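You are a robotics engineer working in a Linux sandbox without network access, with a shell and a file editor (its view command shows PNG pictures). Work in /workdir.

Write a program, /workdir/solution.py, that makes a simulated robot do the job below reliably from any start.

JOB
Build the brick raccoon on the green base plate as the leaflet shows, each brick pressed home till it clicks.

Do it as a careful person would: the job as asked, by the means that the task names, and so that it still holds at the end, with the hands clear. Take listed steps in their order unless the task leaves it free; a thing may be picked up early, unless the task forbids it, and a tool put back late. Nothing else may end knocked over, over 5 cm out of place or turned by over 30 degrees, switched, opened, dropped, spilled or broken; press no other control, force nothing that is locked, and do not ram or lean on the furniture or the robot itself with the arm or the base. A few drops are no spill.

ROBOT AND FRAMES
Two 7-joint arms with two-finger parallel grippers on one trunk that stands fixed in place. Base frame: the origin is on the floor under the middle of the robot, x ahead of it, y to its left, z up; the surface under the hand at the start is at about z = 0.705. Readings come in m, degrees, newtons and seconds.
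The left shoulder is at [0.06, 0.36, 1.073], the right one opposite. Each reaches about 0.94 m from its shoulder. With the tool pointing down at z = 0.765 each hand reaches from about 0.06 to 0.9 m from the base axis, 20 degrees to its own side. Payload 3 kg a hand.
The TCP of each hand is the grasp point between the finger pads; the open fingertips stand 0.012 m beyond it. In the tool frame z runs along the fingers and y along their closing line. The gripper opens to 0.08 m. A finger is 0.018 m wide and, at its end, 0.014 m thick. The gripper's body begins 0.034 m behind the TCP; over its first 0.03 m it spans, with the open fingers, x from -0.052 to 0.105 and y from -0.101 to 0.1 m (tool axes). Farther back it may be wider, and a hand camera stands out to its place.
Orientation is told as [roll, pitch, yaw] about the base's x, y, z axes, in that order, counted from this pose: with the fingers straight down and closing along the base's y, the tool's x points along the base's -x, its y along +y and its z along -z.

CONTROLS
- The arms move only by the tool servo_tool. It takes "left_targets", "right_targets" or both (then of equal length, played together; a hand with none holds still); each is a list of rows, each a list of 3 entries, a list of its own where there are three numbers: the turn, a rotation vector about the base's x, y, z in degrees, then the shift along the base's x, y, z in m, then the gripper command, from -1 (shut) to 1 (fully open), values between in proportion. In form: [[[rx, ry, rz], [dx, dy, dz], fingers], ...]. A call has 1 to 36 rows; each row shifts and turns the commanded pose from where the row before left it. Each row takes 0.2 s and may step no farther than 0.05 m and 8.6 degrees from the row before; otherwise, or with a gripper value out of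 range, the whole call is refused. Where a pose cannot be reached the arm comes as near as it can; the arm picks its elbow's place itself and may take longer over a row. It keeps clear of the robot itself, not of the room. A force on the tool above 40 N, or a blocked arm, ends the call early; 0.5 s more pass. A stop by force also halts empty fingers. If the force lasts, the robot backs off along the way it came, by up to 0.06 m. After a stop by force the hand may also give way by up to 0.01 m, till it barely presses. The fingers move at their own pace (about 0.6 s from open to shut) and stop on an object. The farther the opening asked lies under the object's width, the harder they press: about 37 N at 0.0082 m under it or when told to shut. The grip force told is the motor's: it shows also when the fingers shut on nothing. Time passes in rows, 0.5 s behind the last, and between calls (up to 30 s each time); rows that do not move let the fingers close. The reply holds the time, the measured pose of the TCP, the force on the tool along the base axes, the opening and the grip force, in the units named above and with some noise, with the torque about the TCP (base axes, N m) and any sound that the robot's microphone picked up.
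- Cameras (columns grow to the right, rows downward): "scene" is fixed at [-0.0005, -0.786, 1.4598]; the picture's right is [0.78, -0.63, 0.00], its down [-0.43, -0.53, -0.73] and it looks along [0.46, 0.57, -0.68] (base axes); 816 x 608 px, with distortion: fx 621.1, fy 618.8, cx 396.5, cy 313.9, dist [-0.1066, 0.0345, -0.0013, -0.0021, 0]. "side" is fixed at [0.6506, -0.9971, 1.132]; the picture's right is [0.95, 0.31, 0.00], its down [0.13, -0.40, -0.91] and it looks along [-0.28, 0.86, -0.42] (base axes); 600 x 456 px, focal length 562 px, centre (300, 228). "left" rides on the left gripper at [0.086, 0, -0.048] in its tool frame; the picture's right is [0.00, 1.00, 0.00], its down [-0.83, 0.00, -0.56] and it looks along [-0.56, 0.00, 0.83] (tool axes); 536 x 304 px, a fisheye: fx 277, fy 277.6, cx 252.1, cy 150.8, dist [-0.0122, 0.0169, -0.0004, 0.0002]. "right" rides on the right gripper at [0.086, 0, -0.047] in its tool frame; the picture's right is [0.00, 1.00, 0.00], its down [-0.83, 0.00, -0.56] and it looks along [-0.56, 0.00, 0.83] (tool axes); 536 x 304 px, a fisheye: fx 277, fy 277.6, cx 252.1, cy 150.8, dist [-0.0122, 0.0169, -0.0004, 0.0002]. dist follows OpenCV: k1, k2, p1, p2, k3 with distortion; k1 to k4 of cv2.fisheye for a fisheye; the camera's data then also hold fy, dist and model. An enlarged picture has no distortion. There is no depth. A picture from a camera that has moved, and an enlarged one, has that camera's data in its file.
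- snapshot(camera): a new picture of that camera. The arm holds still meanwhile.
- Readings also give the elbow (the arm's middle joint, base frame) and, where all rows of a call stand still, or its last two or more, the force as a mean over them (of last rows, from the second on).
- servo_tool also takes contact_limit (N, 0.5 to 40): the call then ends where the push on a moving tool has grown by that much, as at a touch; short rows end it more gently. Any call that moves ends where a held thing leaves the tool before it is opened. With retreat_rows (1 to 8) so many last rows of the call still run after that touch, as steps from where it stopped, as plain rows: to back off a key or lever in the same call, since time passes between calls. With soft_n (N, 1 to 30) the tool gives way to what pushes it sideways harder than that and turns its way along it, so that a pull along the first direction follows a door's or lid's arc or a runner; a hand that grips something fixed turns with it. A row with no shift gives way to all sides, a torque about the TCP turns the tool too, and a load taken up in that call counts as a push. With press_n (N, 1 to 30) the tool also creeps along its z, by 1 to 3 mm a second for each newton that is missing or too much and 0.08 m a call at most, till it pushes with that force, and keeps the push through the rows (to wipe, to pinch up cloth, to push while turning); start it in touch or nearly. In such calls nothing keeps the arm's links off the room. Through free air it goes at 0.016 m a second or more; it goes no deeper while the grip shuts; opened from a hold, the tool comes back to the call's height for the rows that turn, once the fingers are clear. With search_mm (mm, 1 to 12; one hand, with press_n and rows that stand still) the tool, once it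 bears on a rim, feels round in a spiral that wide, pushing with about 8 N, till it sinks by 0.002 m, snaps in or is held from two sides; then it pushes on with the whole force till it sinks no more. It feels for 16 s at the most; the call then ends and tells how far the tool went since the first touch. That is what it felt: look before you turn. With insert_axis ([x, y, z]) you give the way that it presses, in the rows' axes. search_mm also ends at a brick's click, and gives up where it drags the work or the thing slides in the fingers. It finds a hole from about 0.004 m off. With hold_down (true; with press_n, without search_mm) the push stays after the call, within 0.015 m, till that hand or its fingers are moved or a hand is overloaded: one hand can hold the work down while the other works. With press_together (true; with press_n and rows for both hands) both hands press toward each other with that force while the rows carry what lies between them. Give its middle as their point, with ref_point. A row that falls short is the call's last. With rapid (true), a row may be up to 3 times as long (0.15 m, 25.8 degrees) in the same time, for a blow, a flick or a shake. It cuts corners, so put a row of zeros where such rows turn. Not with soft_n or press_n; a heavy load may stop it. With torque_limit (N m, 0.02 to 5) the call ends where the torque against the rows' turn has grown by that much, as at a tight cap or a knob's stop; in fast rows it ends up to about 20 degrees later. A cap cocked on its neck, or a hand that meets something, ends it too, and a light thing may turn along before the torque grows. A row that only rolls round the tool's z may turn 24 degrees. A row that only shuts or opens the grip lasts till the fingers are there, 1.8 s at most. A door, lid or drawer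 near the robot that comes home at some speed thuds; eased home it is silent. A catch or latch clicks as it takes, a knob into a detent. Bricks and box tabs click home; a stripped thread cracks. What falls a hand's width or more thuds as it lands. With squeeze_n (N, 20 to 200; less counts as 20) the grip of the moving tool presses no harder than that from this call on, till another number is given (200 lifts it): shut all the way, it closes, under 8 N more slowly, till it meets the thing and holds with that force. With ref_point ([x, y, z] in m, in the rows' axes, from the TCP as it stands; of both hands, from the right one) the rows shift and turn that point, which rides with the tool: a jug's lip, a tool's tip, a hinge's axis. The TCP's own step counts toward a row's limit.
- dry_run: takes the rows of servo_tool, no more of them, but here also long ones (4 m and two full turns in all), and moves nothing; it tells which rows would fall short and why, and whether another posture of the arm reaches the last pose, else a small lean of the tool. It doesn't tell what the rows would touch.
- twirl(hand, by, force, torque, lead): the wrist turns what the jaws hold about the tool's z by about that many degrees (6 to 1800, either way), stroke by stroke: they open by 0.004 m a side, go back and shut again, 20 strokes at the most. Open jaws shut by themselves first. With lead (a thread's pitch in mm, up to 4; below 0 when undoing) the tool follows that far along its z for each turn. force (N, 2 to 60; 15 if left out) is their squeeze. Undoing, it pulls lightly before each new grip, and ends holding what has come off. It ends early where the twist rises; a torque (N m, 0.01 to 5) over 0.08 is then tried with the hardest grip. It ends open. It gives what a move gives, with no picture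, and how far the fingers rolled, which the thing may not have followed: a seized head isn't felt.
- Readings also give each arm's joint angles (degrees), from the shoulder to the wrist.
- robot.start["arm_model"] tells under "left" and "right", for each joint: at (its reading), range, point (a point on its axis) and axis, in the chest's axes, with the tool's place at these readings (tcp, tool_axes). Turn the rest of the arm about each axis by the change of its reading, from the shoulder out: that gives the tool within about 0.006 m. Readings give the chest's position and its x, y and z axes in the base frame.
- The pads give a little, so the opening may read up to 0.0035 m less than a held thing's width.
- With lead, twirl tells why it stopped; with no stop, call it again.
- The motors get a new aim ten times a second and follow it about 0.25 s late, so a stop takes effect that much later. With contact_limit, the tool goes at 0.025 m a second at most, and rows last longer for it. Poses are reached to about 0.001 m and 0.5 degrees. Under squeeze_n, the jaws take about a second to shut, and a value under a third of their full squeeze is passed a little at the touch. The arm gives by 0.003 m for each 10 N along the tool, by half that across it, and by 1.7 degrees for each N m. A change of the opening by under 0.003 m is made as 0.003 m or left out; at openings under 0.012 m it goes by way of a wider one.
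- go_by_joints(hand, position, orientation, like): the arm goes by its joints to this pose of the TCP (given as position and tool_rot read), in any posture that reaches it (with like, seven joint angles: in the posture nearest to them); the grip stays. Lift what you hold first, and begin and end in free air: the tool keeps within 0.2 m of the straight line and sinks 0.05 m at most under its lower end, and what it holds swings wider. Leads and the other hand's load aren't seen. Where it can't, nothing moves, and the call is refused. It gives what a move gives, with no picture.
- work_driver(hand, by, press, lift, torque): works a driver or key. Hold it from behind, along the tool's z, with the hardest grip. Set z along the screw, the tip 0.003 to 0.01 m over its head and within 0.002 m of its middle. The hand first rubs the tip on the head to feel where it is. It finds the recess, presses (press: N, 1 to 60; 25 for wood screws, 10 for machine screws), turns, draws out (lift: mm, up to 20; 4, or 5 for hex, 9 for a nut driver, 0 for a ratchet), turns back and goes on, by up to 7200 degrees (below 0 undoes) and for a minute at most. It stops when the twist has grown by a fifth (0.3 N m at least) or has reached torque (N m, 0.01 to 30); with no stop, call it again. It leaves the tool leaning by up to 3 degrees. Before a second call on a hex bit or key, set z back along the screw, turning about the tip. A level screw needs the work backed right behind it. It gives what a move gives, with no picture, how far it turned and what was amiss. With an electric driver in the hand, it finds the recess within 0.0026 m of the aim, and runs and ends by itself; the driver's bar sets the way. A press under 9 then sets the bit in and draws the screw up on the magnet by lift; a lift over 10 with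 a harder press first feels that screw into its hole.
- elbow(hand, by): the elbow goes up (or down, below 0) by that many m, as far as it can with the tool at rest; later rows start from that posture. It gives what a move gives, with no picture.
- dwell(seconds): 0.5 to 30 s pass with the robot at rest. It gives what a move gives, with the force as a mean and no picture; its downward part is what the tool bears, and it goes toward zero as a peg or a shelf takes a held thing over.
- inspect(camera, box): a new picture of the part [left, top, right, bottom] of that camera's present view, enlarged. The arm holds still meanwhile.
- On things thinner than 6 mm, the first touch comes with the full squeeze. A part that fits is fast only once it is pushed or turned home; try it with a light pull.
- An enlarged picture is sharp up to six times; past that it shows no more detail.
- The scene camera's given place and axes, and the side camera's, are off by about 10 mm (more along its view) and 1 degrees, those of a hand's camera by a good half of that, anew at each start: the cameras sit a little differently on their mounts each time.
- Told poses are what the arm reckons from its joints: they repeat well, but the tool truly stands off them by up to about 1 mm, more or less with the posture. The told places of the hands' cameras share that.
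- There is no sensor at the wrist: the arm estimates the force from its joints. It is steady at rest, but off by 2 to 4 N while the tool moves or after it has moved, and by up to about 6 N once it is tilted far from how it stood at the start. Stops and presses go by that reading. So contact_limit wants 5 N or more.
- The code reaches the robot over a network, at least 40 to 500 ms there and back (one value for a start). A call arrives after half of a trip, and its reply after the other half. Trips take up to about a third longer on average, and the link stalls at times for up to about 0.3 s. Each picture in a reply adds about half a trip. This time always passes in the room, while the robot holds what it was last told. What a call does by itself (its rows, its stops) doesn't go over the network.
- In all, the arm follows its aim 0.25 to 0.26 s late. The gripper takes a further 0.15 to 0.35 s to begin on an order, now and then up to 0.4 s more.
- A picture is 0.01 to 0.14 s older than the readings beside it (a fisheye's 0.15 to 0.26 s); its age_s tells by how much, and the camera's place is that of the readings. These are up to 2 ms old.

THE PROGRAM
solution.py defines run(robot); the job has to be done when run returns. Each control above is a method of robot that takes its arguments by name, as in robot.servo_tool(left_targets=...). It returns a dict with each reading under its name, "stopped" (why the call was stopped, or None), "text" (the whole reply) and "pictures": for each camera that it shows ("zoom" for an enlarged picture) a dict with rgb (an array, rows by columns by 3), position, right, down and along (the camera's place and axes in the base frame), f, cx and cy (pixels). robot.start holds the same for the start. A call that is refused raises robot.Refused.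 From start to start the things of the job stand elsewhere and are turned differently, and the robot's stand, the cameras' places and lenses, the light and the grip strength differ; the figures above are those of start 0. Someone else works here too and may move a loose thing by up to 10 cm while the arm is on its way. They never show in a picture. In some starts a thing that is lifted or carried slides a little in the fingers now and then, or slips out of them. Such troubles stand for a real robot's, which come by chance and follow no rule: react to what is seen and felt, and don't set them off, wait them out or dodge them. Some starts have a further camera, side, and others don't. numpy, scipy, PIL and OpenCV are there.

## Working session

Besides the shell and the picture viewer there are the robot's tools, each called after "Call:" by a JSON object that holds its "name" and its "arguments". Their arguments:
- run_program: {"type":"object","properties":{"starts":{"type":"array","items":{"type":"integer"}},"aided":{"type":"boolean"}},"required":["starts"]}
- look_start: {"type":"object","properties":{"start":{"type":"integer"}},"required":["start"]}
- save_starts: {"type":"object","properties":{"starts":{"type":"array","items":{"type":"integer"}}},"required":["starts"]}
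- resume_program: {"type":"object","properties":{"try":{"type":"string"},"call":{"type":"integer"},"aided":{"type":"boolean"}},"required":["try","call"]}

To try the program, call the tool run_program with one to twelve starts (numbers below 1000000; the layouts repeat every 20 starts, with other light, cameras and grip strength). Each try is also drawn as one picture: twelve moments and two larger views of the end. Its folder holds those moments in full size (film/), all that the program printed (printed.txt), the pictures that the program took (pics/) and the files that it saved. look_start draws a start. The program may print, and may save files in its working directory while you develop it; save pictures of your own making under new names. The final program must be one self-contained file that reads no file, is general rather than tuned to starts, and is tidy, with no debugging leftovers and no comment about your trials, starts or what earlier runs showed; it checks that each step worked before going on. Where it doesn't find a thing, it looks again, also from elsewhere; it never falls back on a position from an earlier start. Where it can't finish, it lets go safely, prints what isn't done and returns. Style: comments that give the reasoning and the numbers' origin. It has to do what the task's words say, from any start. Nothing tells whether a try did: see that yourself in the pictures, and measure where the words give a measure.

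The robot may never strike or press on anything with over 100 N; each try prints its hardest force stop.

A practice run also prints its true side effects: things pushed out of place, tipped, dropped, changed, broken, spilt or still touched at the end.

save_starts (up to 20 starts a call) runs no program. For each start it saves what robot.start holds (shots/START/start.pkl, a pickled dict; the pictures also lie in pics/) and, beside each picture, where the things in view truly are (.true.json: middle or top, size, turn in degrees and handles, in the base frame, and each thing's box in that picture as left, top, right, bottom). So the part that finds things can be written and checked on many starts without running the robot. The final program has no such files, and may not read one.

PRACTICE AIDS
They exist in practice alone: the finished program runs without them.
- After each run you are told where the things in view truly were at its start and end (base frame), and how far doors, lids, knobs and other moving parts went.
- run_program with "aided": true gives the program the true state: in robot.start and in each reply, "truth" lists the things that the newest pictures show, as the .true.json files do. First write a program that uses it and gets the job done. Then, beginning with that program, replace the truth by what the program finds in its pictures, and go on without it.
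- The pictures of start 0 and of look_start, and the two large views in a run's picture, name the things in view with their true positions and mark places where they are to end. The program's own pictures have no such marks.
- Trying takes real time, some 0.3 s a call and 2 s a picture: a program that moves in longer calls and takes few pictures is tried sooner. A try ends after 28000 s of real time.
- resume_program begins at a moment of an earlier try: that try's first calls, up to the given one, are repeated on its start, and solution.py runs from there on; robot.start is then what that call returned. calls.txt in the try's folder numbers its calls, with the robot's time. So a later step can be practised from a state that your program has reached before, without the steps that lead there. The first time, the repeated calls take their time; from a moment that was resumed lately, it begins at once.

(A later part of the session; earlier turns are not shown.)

View /workdir/view/a.png

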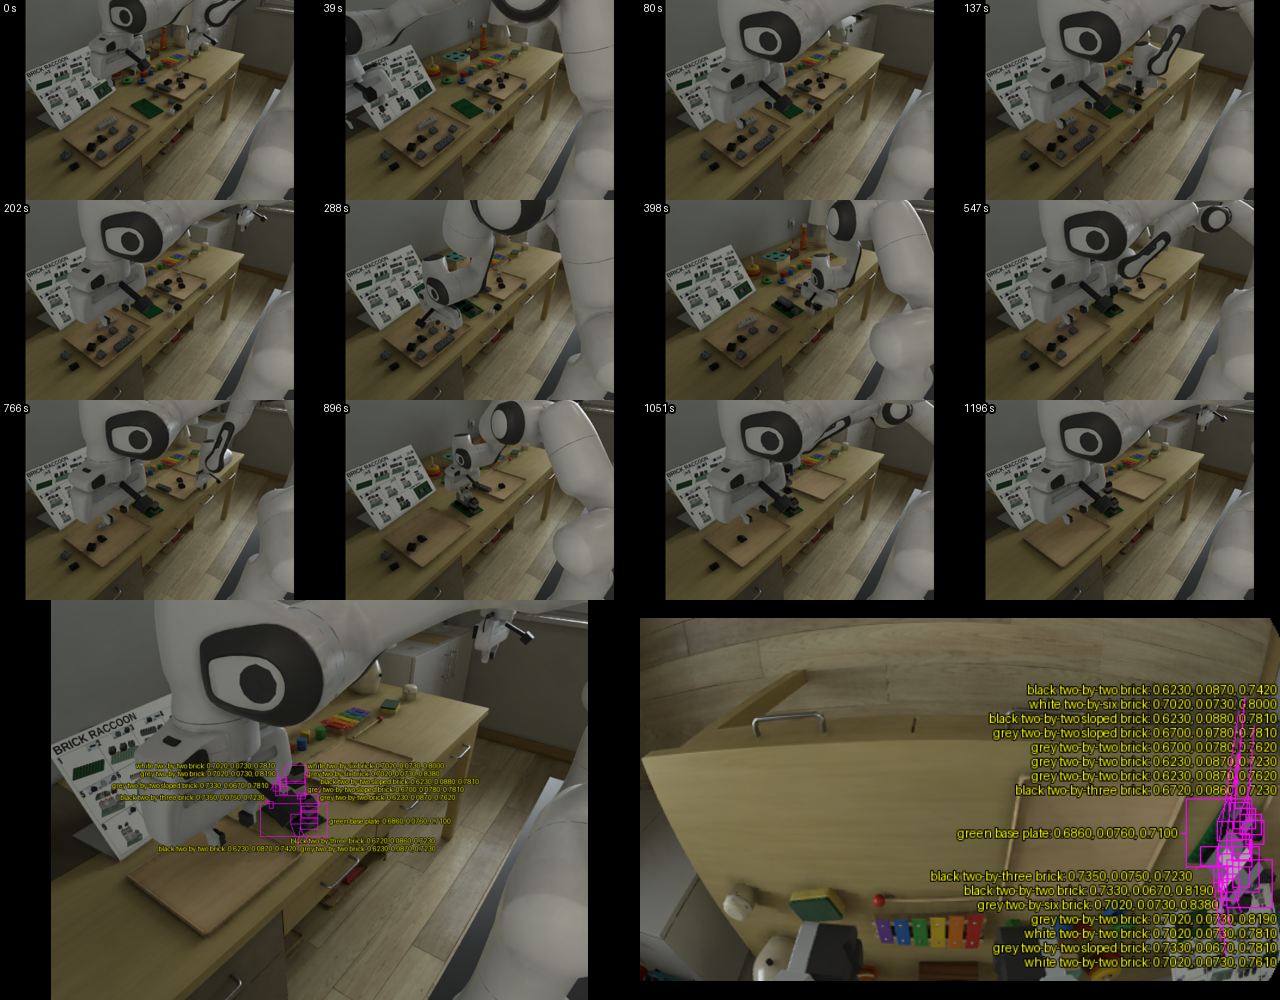

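```bash
cd /workdir && grep -n "" runs/066_start361/log.txt | sed -n '/FILL step 8/,/FILL step 9/p' | cut -c1-250 | grep -v "THUMB.*False" | head -24; grep -n "" runs/066_start363/log.txt | sed -n '/FILL step 8/,/FILL step 9/p' | cut -c1-250 | grep -v "THUMB.*False"| head -24; for s in 364 365 366 367 368 369; do grep -c "heard: pop" runs/066_start$s/log.txt; grep "FIRM" runs/066_start$s/log.txt; done
```

```text
236:[413 730s] == FILL step 8: grey 2x6 at stud -1
237:[413 730s] PLAN step 8: grey 2x6 at stud -1 -> ('right', 'grey', '2x6', '(0.4868 -0.2479 0.7103 y89.9)', 'grip', [0.0, 0.0, 22.8], 'open 41', 'cost 4.0', 'slot') cpu 0.0
238:[415 735s]   notice [('grey', '2x6', 0.82, 0.76)] patches 0 missing [] cpu 1.6
239:[415 735s] PLAN step 8: grey 2x6 at stud -1 -> ('right', 'grey', '2x6', '(0.4870 -0.2474 0.7105 y90.0)', 'grip', [0.0, 0.0, 22.8], 'open 41', 'cost 3.5', 'slot') cpu 0.0
240:[418 742s]   pick True w 0.0308
241:[420 745s]   held q 0.86 [ 0.37  0.19 -0.28] mm rot [ 0.02 -0.   -0.01] cpu 0.2
242:[420 745s]   track {} ('q 0.72', '(0.6553 0.0303 0.7060 y105.2)', 'tilt', [-0.22, -0.09], 'last 0.00') cpu 0.5
243:[422 749s]   held q 0.86 [ 0.13 -0.11  0.33] mm rot [ 0.01 -0.   -0.  ] cpu 0.2
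244:[422 749s]   track {} ('q 0.75', '(0.6547 0.0300 0.7060 y105.2)', 'tilt', [-0.32, 0.11], 'last 0.00') cpu 0.5
245:[443 779s]   servo right 6 {} pos [0.6595, 0.0162, 0.8407] F [1.0, -2.9, 19.3] w 0.0316 heard: pop
246:[444 781s]   servo right 6 {} pos [0.6606, 0.0164, 0.8405] F [-2.7, -5.5, 20.7] w 0.0316 heard: pop, pop
247:[446 784s]   PRESS True taken 2x6 at (0.1 0.1) 3.5|5 3.3|8 3.1|12 3.0|15 2.7|20 1.9|21 0.2|22 -1.7|23 -5.8|18 -5.9|20 -6.9|19 -7.3|18 -7.6|18 -7.9|17 -8.5|19 -8.7|20 -9.3|19 -9.6|19 -9.8|21 -9.9|19 -9.9|1 drift (-0.1 -0.2)
248:[449 787s]   track {} ('q 0.77', '(0.6556 0.0307 0.7060 y105.3)', 'tilt', [-0.08, -0.19], 'last 0.86') cpu 0.5
249:[449 787s]   finish True joined -2 built 18 DOUBT
250:[466 812s]   PRESS False taken None at (0.0 -0.4) 0.1|0 -0.6|4 -0.6|6 -0.6|11 -0.6|14 -0.6|17 -0.6|21 -0.6|25 -0.6|28 -0.6|32 -0.4|31 -0.5|32 -0.5|32 -0.6|32 -0.4|3 -0.4|1 drift (0.8 -0.0)
251:[468 813s]   track {} ('q 0.83', '(0.6556 0.0309 0.7060 y105.2)', 'tilt', [-0.04, -0.09], 'last 0.84') cpu 0.7
252:[485 837s]   PRESS False taken None at (0.1 -0.0) 0.1|1 -0.5|3 -0.5|6 -0.5|11 -0.5|14 -0.6|18 -0.5|21 -0.6|24 -0.5|28 -0.5|32 -0.3|34 -0.6|33 -0.6|32 -0.5|31 -0.1|1 -0.1|1 drift (0.7 0.9)
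253:[487 838s]   track {} ('q 0.74', '(0.6549 0.0309 0.7060 y104.9)', 'tilt', [-0.17, -0.02], 'last 0.84') cpu 0.8
254:[503 862s]   PRESS False taken None at (0.4 -0.3) -0.1|2 -0.5|4 -0.5|9 -0.8|13 -0.8|16 -0.7|18 -0.7|21 -0.7|26 -0.7|30 -0.4|29 -0.5|31 -0.4|28 -0.4|27 -0.5|2 -0.5|1 drift (0.2 -0.3)
255:[505 863s]   track {} ('q 0.78', '(0.6545 0.0315 0.7061 y104.8)', 'tilt', [-0.17, 0.03], 'last 0.84') cpu 0.8
274:[505 863s] FIRM done 1 ['pop', 'pop', 'pop', 'click'] -> 0
275:[505 863s] == FILL step 9: black slope at stud -3
232:[405 673s] == FILL step 8: grey 2x6 at stud -1
233:[405 673s] PLAN step 8: grey 2x6 at stud -1 -> ('left', 'grey', '2x6', '(0.4846 0.4132 0.7046 y79.5)', 'grip', [0.0, 0.0, 27.8], 'open 41', 'cost 6.5', 'SHIFT (0.5935 0.1953 0.7096 y169.5)') cpu 0.1
234:[407 678s]   notice [('grey', '2x6', 0.87, 0.76)] patches 3 missing [] cpu 6.0
235:[407 678s] PLAN step 8: grey 2x6 at stud -1 -> ('left', 'grey', '2x6', '(0.4860 0.4158 0.7047 y79.7)', 'grip', [0.0, 0.0, 27.8], 'open 41', 'cost 6.2', 'SHIFT (0.5935 0.1953 0.7096 y169.7)') cpu 0.1
236:[410 689s]   pick True w 0.0304
237:[412 692s]   held q 0.88 [ 1.5  -0.28  0.17] mm rot [-0. -0.  0.] cpu 0.3
238:[415 698s] PLAN step 8: grey 2x6 at stud -1 -> ('left', 'grey', '2x6', '(0.5935 0.1953 0.7095 y169.7)', 'grip', [0.0, 0.0, 19.5], 'open 41', 'cost 0.0', 'slot') cpu 0.0
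239:[417 699s]   notice [('grey', '2x6', 0.88, 0.88)] patches 0 missing [] cpu 2.1
240:[417 699s] PLAN step 8: grey 2x6 at stud -1 -> ('left', 'grey', '2x6', '(0.5934 0.1949 0.7099 y169.8)', 'grip', [0.0, 0.0, 19.5], 'open 41', 'cost 0.0', 'slot') cpu 0.0
241:[420 706s]   pick True w 0.0309
242:[422 711s]   held q 0.83 [-0.01 -0.03  0.06] mm rot [-0.01 -0.    0.02] cpu 0.2
243:[422 711s]   track {} ('q 0.83', '(0.6995 -0.0142 0.7047 y-141.9)', 'tilt', [-0.24, -0.17], 'last 0.00') cpu 0.5
244:[424 715s]   held q 0.82 [-0.37  0.28 -0.54] mm rot [-0.02 -0.    0.05] cpu 0.3
245:[424 715s]   track {} ('q 0.80', '(0.6987 -0.0146 0.7047 y-141.3)', 'tilt', [-0.19, -0.22], 'last 0.00') cpu 0.5
246:[440 736s]   servo left 6 {} pos [0.7115, -0.0045, 0.8457] F [-1.9, 0.2, 21.4] w 0.0309 heard: pop
247:[442 739s]   PRESS True taken 2x6 at (0.1 0.2) 3.1|5 3.1|8 3.1|13 3.0|16 2.9|18 2.9|22 2.8|25 2.3|24 1.8|24 1.2|23 0.5|22 0.1|21 -0.5|22 -0.5|1 drift (0.2 -0.7)
248:[445 741s]   track {} ('q 0.86', '(0.6987 -0.0150 0.7049 y-141.6)', 'tilt', [-0.36, -0.19], 'last 0.88') cpu 0.5
249:[445 741s]   finish True joined 0 built 18 DOUBT
250:[463 766s]   PRESS False taken None at (0.9 0.2) 0.3|0 0.3|3 0.3|6 0.3|9 0.3|12 0.3|15 0.3|18 0.3|23 0.3|26 0.3|29 0.3|32 0.1|32 0.5|34 0.4|32 0.2|32 0.6|1 0.7|-1 drift (0.9 -1.7)
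251:[465 767s]   track {} ('q 0.90', '(0.6989 -0.0138 0.7048 y-141.3)', 'tilt', [-0.34, -0.09], 'last 0.90') cpu 0.5
252:[482 790s]   PRESS False taken None at (0.4 -0.2) 0.5|0 0.3|4 0.3|9 0.3|12 0.3|14 0.3|17 0.3|20 0.4|24 0.4|27 0.4|30 0.2|29 0.6|29 0.6|28 0.5|29 0.7|2 0.7|0 drift (-0.9 -1.1)
253:[484 791s]   track {} ('q 0.80', '(0.6979 -0.0144 0.7056 y-141.3)', 'tilt', [-0.26, -0.16], 'last 0.86') cpu 0.6
254:[502 815s]   PRESS False taken None at (0.4 -0.0) 0.4|-1 0.3|1 0.3|4 0.3|8 0.3|12 0.3|15 0.3|18 0.3|20 0.3|26 0.3|28 0.3|31 0.5|31 0.4|32 0.3|32 0.2|33 0.7|-1 1.6|-1 drift (-0.7 -2.2)
255:[504 816s]   track {} ('q 0.87', '(0.6980 -0.0144 0.7049 y-141.2)', 'tilt', [-0.26, -0.06], 'last 0.88') cpu 0.9
1
[531 930s] FIRM done 1 ['pop', 'click'] -> 0
0
0
1
[489 843s] FIRM done 1 ['pop', 'click'] -> 0
0
0
```

Call:
{"name": "run_program", "arguments": {"starts": [370,371,372,373,374,375,376,377,378,379]}}

```text
start 370: the program ran to its end; ended at 986 s after 490 calls; force stops 0; side effects: none; picture: runs/067_start370/film.png
truly, at the start (base frame, m): green base plate middle [0.659, 0.022, 0.71], turned 153.0 degrees; black two-by-three brick middle [0.64, -0.253, 0.722], turned -91.0 degrees; black two-by-three brick middle [0.618, -0.379, 0.722], turned 5.0 degrees; grey two-by-two brick middle [0.579, 0.271, 0.722], turned 87.0 degrees; grey two-by-six brick middle [0.511, -0.214, 0.722], turned 89.0 degrees; black two-by-two brick middle [0.426, 0.331, 0.717], turned -90.0 degrees; grey two-by-two brick middle [0.566, 0.486, 0.717], turned 2.0 degrees; white two-by-two brick middle [0.52, -0.063, 0.717], turned -42.0 degrees; grey two-by-two brick middle [0.642, -0.32, 0.722], turned -159.0 degrees; grey two-by-two brick middle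 [0.641, -0.178, 0.722], turned -94.0 degrees; grey two-by-two sloped brick middle [0.479, 0.523, 0.717], turned -45.0 degrees; white two-by-two brick middle [0.435, 0.14, 0.717], turned 50.0 degrees; grey two-by-two sloped brick middle [0.543, -0.378, 0.722], turned -84.0 degrees; black two-by-two sloped brick middle [0.573, -0.309, 0.722], turned 94.0 degrees; white two-by-six brick middle [0.642, 0.241, 0.722], turned -89.0 degrees; black two-by-two brick middle [0.509, -0.301, 0.722], turned -100.0 degrees
truly, at the end (base frame, m): green base plate middle [0.666, 0.015, 0.71], turned 154.0 degrees; black two-by-three brick middle [0.655, 0.029, 0.723], turned -116.0 degrees; black two-by-three brick middle [0.712, 0.001, 0.723], turned -116.0 degrees; grey two-by-two brick middle [0.608, 0.043, 0.762], turned 154.0 degrees; grey two-by-six brick middle [0.68, 0.008, 0.838], turned 154.0 degrees; black two-by-two brick middle [0.608, 0.043, 0.742], turned -116.0 degrees; grey two-by-two brick middle [0.651, 0.022, 0.761], turned -26.0 degrees; white two-by-two brick middle [0.68, 0.008, 0.761], turned 64.0 degrees; grey two-by-two brick middle [0.68, 0.008, 0.819], turned -26.0 degrees; grey two-by-two brick middle [0.709, -0.006, 0.761], turned -26.0 degrees; grey two-by-two sloped brick middle [0.651, 0.022, 0.781], turned 154.0 degrees; white two-by-two brick middle [0.68, 0.008, 0.781], turned 154.0 degrees; grey two-by-two sloped brick middle [0.709, -0.006, 0.781], turned -26.0 degrees; black two-by-two sloped brick middle [0.709, -0.006, 0.858], turned 154.0 degrees; white two-by-six brick middle [0.68, 0.008, 0.8], turned -26.0 degrees; black two-by-two brick middle [0.709, -0.006, 0.819], turned -26.0 degrees
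The raccoon is built; all its bricks have clicked.

start 371: the program ran to its end; ended at 1094 s after 575 calls; force stops 0; side effects: none; picture: runs/067_start371/film.png
truly, at the start (base frame, m): green base plate middle [0.709, 0.011, 0.71], turned -148.0 degrees; black two-by-three brick middle [0.69, -0.253, 0.722], turned -91.0 degrees; black two-by-three brick middle [0.549, -0.193, 0.722], turned -85.0 degrees; grey two-by-two brick middle [0.629, 0.271, 0.722], turned 87.0 degrees; grey two-by-six brick middle [0.502, -0.022, 0.717], turned -80.0 degrees; black two-by-two brick middle [0.697, 0.334, 0.722], turned -91.0 degrees; grey two-by-two brick middle [0.545, 0.457, 0.717], turned -4.0 degrees; white two-by-two brick middle [0.686, -0.412, 0.722], turned -138.0 degrees; grey two-by-two brick middle [0.56, -0.411, 0.722], turned 140.0 degrees; grey two-by-two brick middle [0.583, -0.048, 0.717], turned 7.0 degrees; grey two-by-two sloped brick middle [0.681, 0.466, 0.717], turned -156.0 degrees; white two-by-two brick middle [0.482, 0.358, 0.717], turned -40.0 degrees; grey two-by-two sloped brick middle [0.484, -0.356, 0.717], turned -161.0 degrees; black two-by-two sloped brick middle [0.623, -0.309, 0.722], turned 94.0 degrees; white two-by-six brick middle [0.691, 0.241, 0.722], turned -89.0 degrees; black two-by-two brick middle [0.565, -0.474, 0.717], turned 14.0 degrees
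truly, at the end (base frame, m): green base plate middle [0.715, 0.007, 0.71], turned -148.0 degrees; black two-by-three brick middle [0.679, -0.025, 0.723], turned -58.0 degrees; black two-by-three brick middle [0.733, 0.009, 0.723], turned -58.0 degrees; grey two-by-two brick middle [0.729, 0.015, 0.761], turned 122.0 degrees; grey two-by-six brick middle [0.701, -0.002, 0.742], turned -148.0 degrees; black two-by-two brick middle [0.769, 0.041, 0.742], turned -58.0 degrees; grey two-by-two brick middle [0.769, 0.041, 0.762], turned -58.0 degrees; white two-by-two brick middle [0.701, -0.002, 0.761], turned -148.0 degrees; grey two-by-two brick middle [0.701, -0.001, 0.819], turned 122.0 degrees; grey two-by-two brick middle [0.769, 0.041, 0.723], turned 32.0 degrees; grey two-by-two sloped brick middle [0.728, 0.015, 0.781], turned 32.0 degrees; white two-by-two brick middle [0.701, -0.002, 0.781], turned -58.0 degrees; grey two-by-two sloped brick middle [0.674, -0.019, 0.781], turned -148.0 degrees; black two-by-two sloped brick middle [0.674, -0.018, 0.858], turned 32.0 degrees; white two-by-six brick middle [0.701, -0.002, 0.8], turned -148.0 degrees; black two-by-two brick middle [0.728, 0.016, 0.819], turned -58.0 degrees
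The raccoon is built; all its bricks have clicked.

start 372: the program ran to its end; ended at 978 s after 531 calls; force stops 0; side effects: none; picture: runs/067_start372/film.png
truly, at the start (base frame, m): green base plate middle [0.658, 0.077, 0.71], turned 28.0 degrees; black two-by-three brick middle [0.64, -0.203, 0.722], turned -91.0 degrees; black two-by-three brick middle [0.676, -0.272, 0.722], turned -121.0 degrees; grey two-by-two brick middle [0.579, 0.321, 0.722], turned 87.0 degrees; grey two-by-six brick middle [0.531, -0.146, 0.722], turned -176.0 degrees; black two-by-two brick middle [0.529, 0.282, 0.722], turned -84.0 degrees; grey two-by-two brick middle [0.653, 0.582, 0.717], turned 13.0 degrees; white two-by-two brick middle [0.514, -0.472, 0.717], turned 139.0 degrees; grey two-by-two brick middle [0.664, -0.347, 0.722], turned 175.0 degrees; grey two-by-two brick middle [0.641, -0.128, 0.722], turned -94.0 degrees; grey two-by-two sloped brick middle [0.524, 0.417, 0.722], turned 177.0 degrees; white two-by-two brick middle [0.577, 0.26, 0.722], turned 89.0 degrees; grey two-by-two sloped brick middle [0.571, -0.349, 0.722], turned -127.0 degrees; black two-by-two sloped brick middle [0.573, -0.259, 0.722], turned 94.0 degrees; white two-by-six brick middle [0.642, 0.291, 0.722], turned -89.0 degrees; black two-by-two brick middle [0.529, -0.06, 0.717], turned -173.0 degrees
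truly, at the end (base frame, m): green base plate middle [0.662, 0.077, 0.71], turned 28.0 degrees; black two-by-three brick middle [0.701, 0.107, 0.723], turned -62.0 degrees; black two-by-three brick middle [0.644, 0.077, 0.723], turned -62.0 degrees; grey two-by-two brick middle [0.704, 0.1, 0.761], turned 118.0 degrees; grey two-by-six brick middle [0.676, 0.085, 0.838], turned -152.0 degrees; black two-by-two brick middle [0.705, 0.1, 0.819], turned 118.0 degrees; grey two-by-two brick middle [0.606, 0.047, 0.762], turned -152.0 degrees; white two-by-two brick middle [0.676, 0.085, 0.781], turned 118.0 degrees; grey two-by-two brick middle [0.676, 0.085, 0.819], turned 118.0 degrees; grey two-by-two brick middle [0.648, 0.07, 0.762], turned -152.0 degrees; grey two-by-two sloped brick middle [0.704, 0.1, 0.781], turned 28.0 degrees; white two-by-two brick middle [0.676, 0.085, 0.762], turned -62.0 degrees; grey two-by-two sloped brick middle [0.648, 0.07, 0.781], turned -152.0 degrees; black two-by-two sloped brick middle [0.705, 0.1, 0.858], turned -152.0 degrees; white two-by-six brick middle [0.676, 0.085, 0.8], turned 28.0 degrees; black two-by-two brick middle [0.606, 0.047, 0.742], turned 28.0 degrees
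The raccoon is built; all its bricks have clicked.

start 373: the program ran to its end; ended at 949 s after 542 calls; force stops 0; side effects: none; picture: runs/067_start373/film.png
truly, at the start (base frame, m): green base plate middle [0.638, -0.093, 0.71], turned -27.0 degrees; black two-by-three brick middle [0.64, -0.303, 0.722], turned -91.0 degrees; black two-by-three brick middle [0.649, -0.382, 0.722], turned -148.0 degrees; grey two-by-two brick middle [0.587, 0.272, 0.722], turned 8.0 degrees; grey two-by-six brick middle [0.437, -0.172, 0.717], turned -99.0 degrees; black two-by-two brick middle [0.616, 0.497, 0.717], turned 126.0 degrees; grey two-by-two brick middle [0.515, 0.436, 0.717], turned 16.0 degrees; white two-by-two brick middle [0.535, -0.515, 0.717], turned 135.0 degrees; grey two-by-two brick middle [0.493, -0.015, 0.717], turned 136.0 degrees; grey two-by-two brick middle [0.497, -0.128, 0.717], turned -103.0 degrees; grey two-by-two sloped brick middle [0.432, 0.37, 0.717], turned -133.0 degrees; white two-by-two brick middle [0.52, 0.359, 0.722], turned -64.0 degrees; grey two-by-two sloped brick middle [0.541, -0.215, 0.722], turned 23.0 degrees; black two-by-two sloped brick middle [0.558, -0.355, 0.722], turned 17.0 degrees; white two-by-six brick middle [0.642, 0.191, 0.722], turned -89.0 degrees; black two-by-two brick middle [0.625, -0.221, 0.722], turned 19.0 degrees
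truly, at the end (base frame, m): green base plate middle [0.647, -0.094, 0.71], turned -28.0 degrees; black two-by-three brick middle [0.693, -0.109, 0.723], turned -118.0 degrees; black two-by-three brick middle [0.637, -0.079, 0.723], turned -118.0 degrees; grey two-by-two brick middle [0.591, -0.063, 0.762], turned -28.0 degrees; grey two-by-six brick middle [0.661, -0.101, 0.838], turned -28.0 degrees; black two-by-two brick middle [0.633, -0.086, 0.819], turned 61.0 degrees; grey two-by-two brick middle [0.633, -0.086, 0.761], turned -28.0 degrees; white two-by-two brick middle [0.661, -0.101, 0.781], turned -118.0 degrees; grey two-by-two brick middle [0.689, -0.116, 0.762], turned 62.0 degrees; grey two-by-two brick middle [0.591, -0.063, 0.723], turned 62.0 degrees; grey two-by-two sloped brick middle [0.633, -0.086, 0.781], turned 151.0 degrees; white two-by-two brick middle [0.661, -0.101, 0.761], turned 152.0 degrees; grey two-by-two sloped brick middle [0.689, -0.116, 0.781], turned -28.0 degrees; black two-by-two sloped brick middle [0.591, -0.063, 0.781], turned 152.0 degrees; white two-by-six brick middle [0.661, -0.101, 0.8], turned -28.0 degrees; black two-by-two brick middle [0.689, -0.116, 0.819], turned -118.0 degrees
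The raccoon is built; all its bricks have clicked.

start 374: the program ran to its end; ended at 1058 s after 601 calls; force stops 0; side effects: none; picture: runs/067_start374/film.png
truly, at the start (base frame, m): green base plate middle [0.74, -0.028, 0.71], turned 123.0 degrees; black two-by-three brick middle [0.74, -0.303, 0.722], turned -91.0 degrees; black two-by-three brick middle [0.675, -0.446, 0.722], turned -171.0 degrees; grey two-by-two brick middle [0.679, 0.221, 0.722], turned 87.0 degrees; grey two-by-six brick middle [0.593, -0.282, 0.722], turned 69.0 degrees; black two-by-two brick middle [0.602, 0.159, 0.722], turned -116.0 degrees; grey two-by-two brick middle [0.533, 0.288, 0.717], turned 48.0 degrees; white two-by-two brick middle [0.729, -0.551, 0.717], turned -126.0 degrees; grey two-by-two brick middle [0.531, 0.055, 0.717], turned -68.0 degrees; grey two-by-two brick middle [0.612, -0.126, 0.717], turned -47.0 degrees; grey two-by-two sloped brick middle [0.609, 0.463, 0.717], turned 35.0 degrees; white two-by-two brick middle [0.609, 0.24, 0.722], turned -37.0 degrees; grey two-by-two sloped brick middle [0.578, -0.571, 0.717], turned 150.0 degrees; black two-by-two sloped brick middle [0.673, -0.359, 0.722], turned 94.0 degrees; white two-by-six brick middle [0.742, 0.191, 0.722], turned -89.0 degrees; black two-by-two brick middle [0.745, -0.445, 0.722], turned 127.0 degrees
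truly, at the end (base frame, m): green base plate middle [0.739, -0.03, 0.71], turned 124.0 degrees; black two-by-three brick middle [0.741, -0.048, 0.723], turned -146.0 degrees; black two-by-three brick middle [0.706, 0.005, 0.723], turned -146.0 degrees; grey two-by-two brick middle [0.775, -0.083, 0.762], turned -146.0 degrees; grey two-by-six brick middle [0.731, -0.017, 0.838], turned 124.0 degrees; black two-by-two brick middle [0.713, 0.01, 0.819], turned -146.0 degrees; grey two-by-two brick middle [0.73, -0.017, 0.819], turned -56.0 degrees; white two-by-two brick middle [0.73, -0.017, 0.761], turned -147.0 degrees; grey two-by-two brick middle [0.713, 0.01, 0.762], turned -146.0 degrees; grey two-by-two brick middle [0.774, -0.083, 0.723], turned 34.0 degrees; grey two-by-two sloped brick middle [0.713, 0.01, 0.781], turned 124.0 degrees; white two-by-two brick middle [0.73, -0.017, 0.781], turned -146.0 degrees; grey two-by-two sloped brick middle [0.748, -0.043, 0.781], turned -56.0 degrees; black two-by-two sloped brick middle [0.775, -0.083, 0.781], turned -56.0 degrees; white two-by-six brick middle [0.73, -0.017, 0.8], turned -56.0 degrees; black two-by-two brick middle [0.775, -0.083, 0.742], turned -56.0 degrees
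The raccoon is built; all its bricks have clicked.

start 375: the program ran to its end; ended at 898 s after 511 calls; force stops 0; side effects: none; picture: runs/067_start375/film.png
truly, at the start (base frame, m): green base plate middle [0.522, 0.06, 0.71], turned 77.0 degrees; black two-by-three brick middle [0.535, -0.274, 0.722], turned 81.0 degrees; black two-by-three brick middle [0.563, -0.36, 0.722], turned -155.0 degrees; grey two-by-two brick middle [0.479, 0.321, 0.722], turned 87.0 degrees; grey two-by-six brick middle [0.39, 0.076, 0.717], turned 180.0 degrees; black two-by-two brick middle [0.537, 0.569, 0.717], turned -104.0 degrees; grey two-by-two brick middle [0.438, 0.439, 0.722], turned 175.0 degrees; white two-by-two brick middle [0.389, -0.273, 0.722], turned 141.0 degrees; grey two-by-two brick middle [0.394, -0.445, 0.717], turned -98.0 degrees; grey two-by-two brick middle [0.503, -0.125, 0.722], turned -54.0 degrees; grey two-by-two sloped brick middle [0.366, 0.53, 0.717], turned 8.0 degrees; white two-by-two brick middle [0.329, 0.434, 0.717], turned -171.0 degrees; grey two-by-two sloped brick middle [0.496, -0.449, 0.717], turned -42.0 degrees; black two-by-two sloped brick middle [0.473, -0.259, 0.722], turned 94.0 degrees; white two-by-six brick middle [0.541, 0.291, 0.722], turned -89.0 degrees; black two-by-two brick middle [0.444, -0.144, 0.722], turned -121.0 degrees
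truly, at the end (base frame, m): green base plate middle [0.524, 0.057, 0.71], turned 78.0 degrees; black two-by-three brick middle [0.522, 0.008, 0.723], turned 168.0 degrees; black two-by-three brick middle [0.535, 0.071, 0.723], turned 168.0 degrees; grey two-by-two brick middle [0.521, 0.041, 0.819], turned 78.0 degrees; grey two-by-six brick middle [0.521, 0.041, 0.742], turned 78.0 degrees; black two-by-two brick middle [0.538, 0.119, 0.742], turned 78.0 degrees; grey two-by-two brick middle [0.538, 0.119, 0.723], turned 168.0 degrees; white two-by-two brick middle [0.521, 0.041, 0.781], turned 168.0 degrees; grey two-by-two brick middle [0.528, 0.072, 0.762], turned -102.0 degrees; grey two-by-two brick middle [0.538, 0.119, 0.761], turned -12.0 degrees; grey two-by-two sloped brick middle [0.528, 0.072, 0.781], turned 78.0 degrees; white two-by-two brick middle [0.521, 0.041, 0.762], turned 78.0 degrees; grey two-by-two sloped brick middle [0.514, 0.01, 0.781], turned -102.0 degrees; black two-by-two sloped brick middle [0.538, 0.119, 0.781], turned 78.0 degrees; white two-by-six brick middle [0.521, 0.041, 0.8], turned -102.0 degrees; black two-by-two brick middle [0.515, 0.01, 0.819], turned -102.0 degrees
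The raccoon is built; all its bricks have clicked.

start 376: the program ran to its end; ended at 1258 s after 633 calls; force stops 0; side effects: none; picture: runs/067_start376/film.png
truly, at the start (base frame, m): green base plate middle [0.724, 0.123, 0.71], turned 53.0 degrees; black two-by-three brick middle [0.74, -0.153, 0.722], turned -91.0 degrees; black two-by-three brick middle [0.563, -0.006, 0.717], turned -19.0 degrees; grey two-by-two brick middle [0.694, 0.358, 0.722], turned -79.0 degrees; grey two-by-six brick middle [0.567, 0.099, 0.717], turned 141.0 degrees; black two-by-two brick middle [0.722, 0.498, 0.722], turned 115.0 degrees; grey two-by-two brick middle [0.711, 0.589, 0.717], turned -165.0 degrees; white two-by-two brick middle [0.684, -0.381, 0.717], turned -179.0 degrees; grey two-by-two brick middle [0.672, -0.081, 0.722], turned -87.0 degrees; grey two-by-two brick middle [0.607, -0.079, 0.722], turned 98.0 degrees; grey two-by-two sloped brick middle [0.627, 0.587, 0.717], turned -12.0 degrees; white two-by-two brick middle [0.641, 0.306, 0.722], turned 9.0 degrees; grey two-by-two sloped brick middle [0.763, -0.23, 0.722], turned -176.0 degrees; black two-by-two sloped brick middle [0.683, -0.228, 0.722], turned -124.0 degrees; white two-by-six brick middle [0.741, 0.341, 0.722], turned -89.0 degrees; black two-by-two brick middle [0.596, -0.426, 0.717], turned 22.0 degrees
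truly, at the end (base frame, m): green base plate middle [0.732, 0.118, 0.71], turned 50.0 degrees; black two-by-three brick middle [0.748, 0.125, 0.723], turned 140.0 degrees; black two-by-three brick middle [0.708, 0.076, 0.723], turned -40.0 degrees; grey two-by-two brick middle [0.701, 0.081, 0.761], turned 140.0 degrees; grey two-by-six brick middle [0.722, 0.106, 0.742], turned 50.0 degrees; black two-by-two brick middle [0.773, 0.167, 0.742], turned 50.0 degrees; grey two-by-two brick middle [0.773, 0.167, 0.761], turned 50.0 degrees; white two-by-two brick middle [0.722, 0.106, 0.781], turned -130.0 degrees; grey two-by-two brick middle [0.742, 0.13, 0.762], turned -130.0 degrees; grey two-by-two brick middle [0.722, 0.106, 0.819], turned 140.0 degrees; grey two-by-two sloped brick middle [0.701, 0.081, 0.781], turned -130.0 degrees; white two-by-two brick middle [0.722, 0.106, 0.761], turned -130.0 degrees; grey two-by-two sloped brick middle [0.742, 0.13, 0.781], turned 50.0 degrees; black two-by-two sloped brick middle [0.742, 0.13, 0.858], turned -130.0 degrees; white two-by-six brick middle [0.722, 0.106, 0.8], turned -130.0 degrees; black two-by-two brick middle [0.701, 0.081, 0.819], turned 50.0 degrees
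The raccoon is built; all its bricks have clicked.

start 377: the program ran to its end; ended at 863 s after 478 calls; force stops 0; side effects: none; picture: runs/067_start377/film.png
truly, at the start (base frame, m): green base plate middle [0.602, -0.022, 0.71], turned -68.0 degrees; black two-by-three brick middle [0.59, -0.253, 0.722], turned -91.0 degrees; black two-by-three brick middle [0.399, -0.488, 0.717], turned -86.0 degrees; grey two-by-two brick middle [0.529, 0.271, 0.722], turned 87.0 degrees; grey two-by-six brick middle [0.486, -0.179, 0.722], turned 22.0 degrees; black two-by-two brick middle [0.579, 0.517, 0.717], turned -102.0 degrees; grey two-by-two brick middle [0.481, 0.391, 0.722], turned -9.0 degrees; white two-by-two brick middle [0.602, -0.386, 0.722], turned 56.0 degrees; grey two-by-two brick middle [0.401, -0.03, 0.717], turned -160.0 degrees; grey two-by-two brick middle [0.438, 0.049, 0.717], turned -28.0 degrees; grey two-by-two sloped brick middle [0.501, 0.202, 0.722], turned 167.0 degrees; white two-by-two brick middle [0.389, 0.137, 0.717], turned -163.0 degrees; grey two-by-two sloped brick middle [0.481, -0.41, 0.722], turned 115.0 degrees; black two-by-two sloped brick middle [0.517, -0.326, 0.722], turned -29.0 degrees; white two-by-six brick middle [0.591, 0.241, 0.722], turned -89.0 degrees; black two-by-two brick middle [0.478, -0.007, 0.717], turned 169.0 degrees
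truly, at the end (base frame, m): green base plate middle [0.606, -0.023, 0.71], turned -68.0 degrees; black two-by-three brick middle [0.581, 0.019, 0.723], turned -158.0 degrees; black two-by-three brick middle [0.605, -0.041, 0.723], turned -158.0 degrees; grey two-by-two brick middle [0.6, -0.008, 0.819], turned 23.0 degrees; grey two-by-six brick middle [0.6, -0.008, 0.838], turned 113.0 degrees; black two-by-two brick middle [0.613, -0.038, 0.819], turned 113.0 degrees; grey two-by-two brick middle [0.631, -0.082, 0.762], turned 22.0 degrees; white two-by-two brick middle [0.6, -0.008, 0.761], turned 22.0 degrees; grey two-by-two brick middle [0.588, 0.022, 0.761], turned -67.0 degrees; grey two-by-two brick middle [0.631, -0.082, 0.723], turned 22.0 degrees; grey two-by-two sloped brick middle [0.588, 0.022, 0.781], turned 113.0 degrees; white two-by-two brick middle [0.6, -0.008, 0.781], turned 113.0 degrees; grey two-by-two sloped brick middle [0.613, -0.038, 0.781], turned -68.0 degrees; black two-by-two sloped brick middle [0.631, -0.082, 0.781], turned -68.0 degrees; white two-by-six brick middle [0.6, -0.008, 0.8], turned -68.0 degrees; black two-by-two brick middle [0.631, -0.082, 0.742], turned -158.0 degrees
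The raccoon is built; all its bricks have clicked.

start 378: the program ran to its end; ended at 961 s after 550 calls; force stops 0; side effects: none; picture: runs/067_start378/film.png
truly, at the start (base frame, m): green base plate middle [0.697, -0.062, 0.71], turned 28.0 degrees; black two-by-three brick middle [0.69, -0.303, 0.722], turned -91.0 degrees; black two-by-three brick middle [0.679, -0.429, 0.722], turned -179.0 degrees; grey two-by-two brick middle [0.629, 0.221, 0.722], turned 87.0 degrees; grey two-by-six brick middle [0.582, -0.231, 0.722], turned -168.0 degrees; black two-by-two brick middle [0.644, 0.471, 0.717], turned 160.0 degrees; grey two-by-two brick middle [0.602, 0.367, 0.722], turned -171.0 degrees; white two-by-two brick middle [0.48, -0.461, 0.717], turned -54.0 degrees; grey two-by-two brick middle [0.536, -0.002, 0.717], turned 18.0 degrees; grey two-by-two brick middle [0.537, -0.081, 0.717], turned -79.0 degrees; grey two-by-two sloped brick middle [0.563, 0.454, 0.717], turned 118.0 degrees; white two-by-two brick middle [0.579, 0.171, 0.722], turned -18.0 degrees; grey two-by-two sloped brick middle [0.537, -0.402, 0.722], turned -64.0 degrees; black two-by-two sloped brick middle [0.623, -0.359, 0.722], turned 94.0 degrees; white two-by-six brick middle [0.692, 0.191, 0.722], turned -89.0 degrees; black two-by-two brick middle [0.539, -0.142, 0.717], turned -100.0 degrees
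truly, at the end (base frame, m): green base plate middle [0.7, -0.063, 0.71], turned 26.0 degrees; black two-by-three brick middle [0.74, -0.035, 0.723], turned -64.0 degrees; black two-by-three brick middle [0.682, -0.063, 0.723], turned -64.0 degrees; grey two-by-two brick middle [0.643, -0.091, 0.762], turned -154.0 degrees; grey two-by-six brick middle [0.714, -0.056, 0.838], turned -154.0 degrees; black two-by-two brick middle [0.686, -0.07, 0.819], turned -64.0 degrees; grey two-by-two brick middle [0.714, -0.056, 0.819], turned 116.0 degrees; white two-by-two brick middle [0.714, -0.056, 0.781], turned -64.0 degrees; grey two-by-two brick middle [0.743, -0.042, 0.762], turned 26.0 degrees; grey two-by-two brick middle [0.643, -0.091, 0.723], turned -64.0 degrees; grey two-by-two sloped brick middle [0.686, -0.07, 0.781], turned -154.0 degrees; white two-by-two brick middle [0.714, -0.056, 0.762], turned -64.0 degrees; grey two-by-two sloped brick middle [0.743, -0.042, 0.781], turned 26.0 degrees; black two-by-two sloped brick middle [0.743, -0.042, 0.858], turned -154.0 degrees; white two-by-six brick middle [0.714, -0.056, 0.8], turned 26.0 degrees; black two-by-two brick middle [0.643, -0.091, 0.742], turned -154.0 degrees
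The raccoon is built; all its bricks have clicked.

start 379: the program ran to its end; ended at 1287 s after 602 calls; force stops 0; side effects: none; picture: runs/067_start379/film.png
truly, at the start (base frame, m): green base plate middle [0.695, 0.045, 0.71], turned -155.0 degrees; black two-by-three brick middle [0.69, -0.253, 0.722], turned -91.0 degrees; black two-by-three brick middle [0.586, -0.187, 0.722], turned 132.0 degrees; grey two-by-two brick middle [0.629, 0.271, 0.722], turned 87.0 degrees; grey two-by-six brick middle [0.695, -0.18, 0.722], turned 154.0 degrees; black two-by-two brick middle [0.528, 0.5, 0.717], turned 32.0 degrees; grey two-by-two brick middle [0.486, 0.346, 0.717], turned 176.0 degrees; white two-by-two brick middle [0.627, -0.371, 0.722], turned 87.0 degrees; grey two-by-two brick middle [0.524, -0.091, 0.717], turned -44.0 degrees; grey two-by-two brick middle [0.541, 0.079, 0.717], turned 162.0 degrees; grey two-by-two sloped brick middle [0.707, 0.542, 0.717], turned 53.0 degrees; white two-by-two brick middle [0.627, 0.21, 0.722], turned 89.0 degrees; grey two-by-two sloped brick middle [0.557, -0.284, 0.722], turned 155.0 degrees; black two-by-two sloped brick middle [0.623, -0.309, 0.722], turned 94.0 degrees; white two-by-six brick middle [0.692, 0.241, 0.722], turned -89.0 degrees; black two-by-two brick middle [0.705, -0.386, 0.722], turned 173.0 degrees
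truly, at the end (base frame, m): green base plate middle [0.705, 0.043, 0.71], turned -157.0 degrees; black two-by-three brick middle [0.664, 0.017, 0.723], turned -67.0 degrees; black two-by-three brick middle [0.723, 0.042, 0.723], turned -67.0 degrees; grey two-by-two brick middle [0.72, 0.049, 0.761], turned 23.0 degrees; grey two-by-six brick middle [0.691, 0.037, 0.838], turned 23.0 degrees; black two-by-two brick middle [0.764, 0.068, 0.742], turned 23.0 degrees; grey two-by-two brick middle [0.691, 0.037, 0.819], turned 113.0 degrees; white two-by-two brick middle [0.691, 0.037, 0.781], turned 113.0 degrees; grey two-by-two brick middle [0.764, 0.068, 0.761], turned 113.0 degrees; grey two-by-two brick middle [0.764, 0.068, 0.723], turned -67.0 degrees; grey two-by-two sloped brick middle [0.661, 0.024, 0.781], turned -157.0 degrees; white two-by-two brick middle [0.691, 0.037, 0.761], turned 113.0 degrees; grey two-by-two sloped brick middle [0.72, 0.049, 0.781], turned 23.0 degrees; black two-by-two sloped brick middle [0.72, 0.049, 0.858], turned -157.0 degrees; white two-by-six brick middle [0.691, 0.037, 0.8], turned -157.0 degrees; black two-by-two brick middle [0.72, 0.049, 0.819], turned 113.0 degrees
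The raccoon is built; all its bricks have clicked.
```

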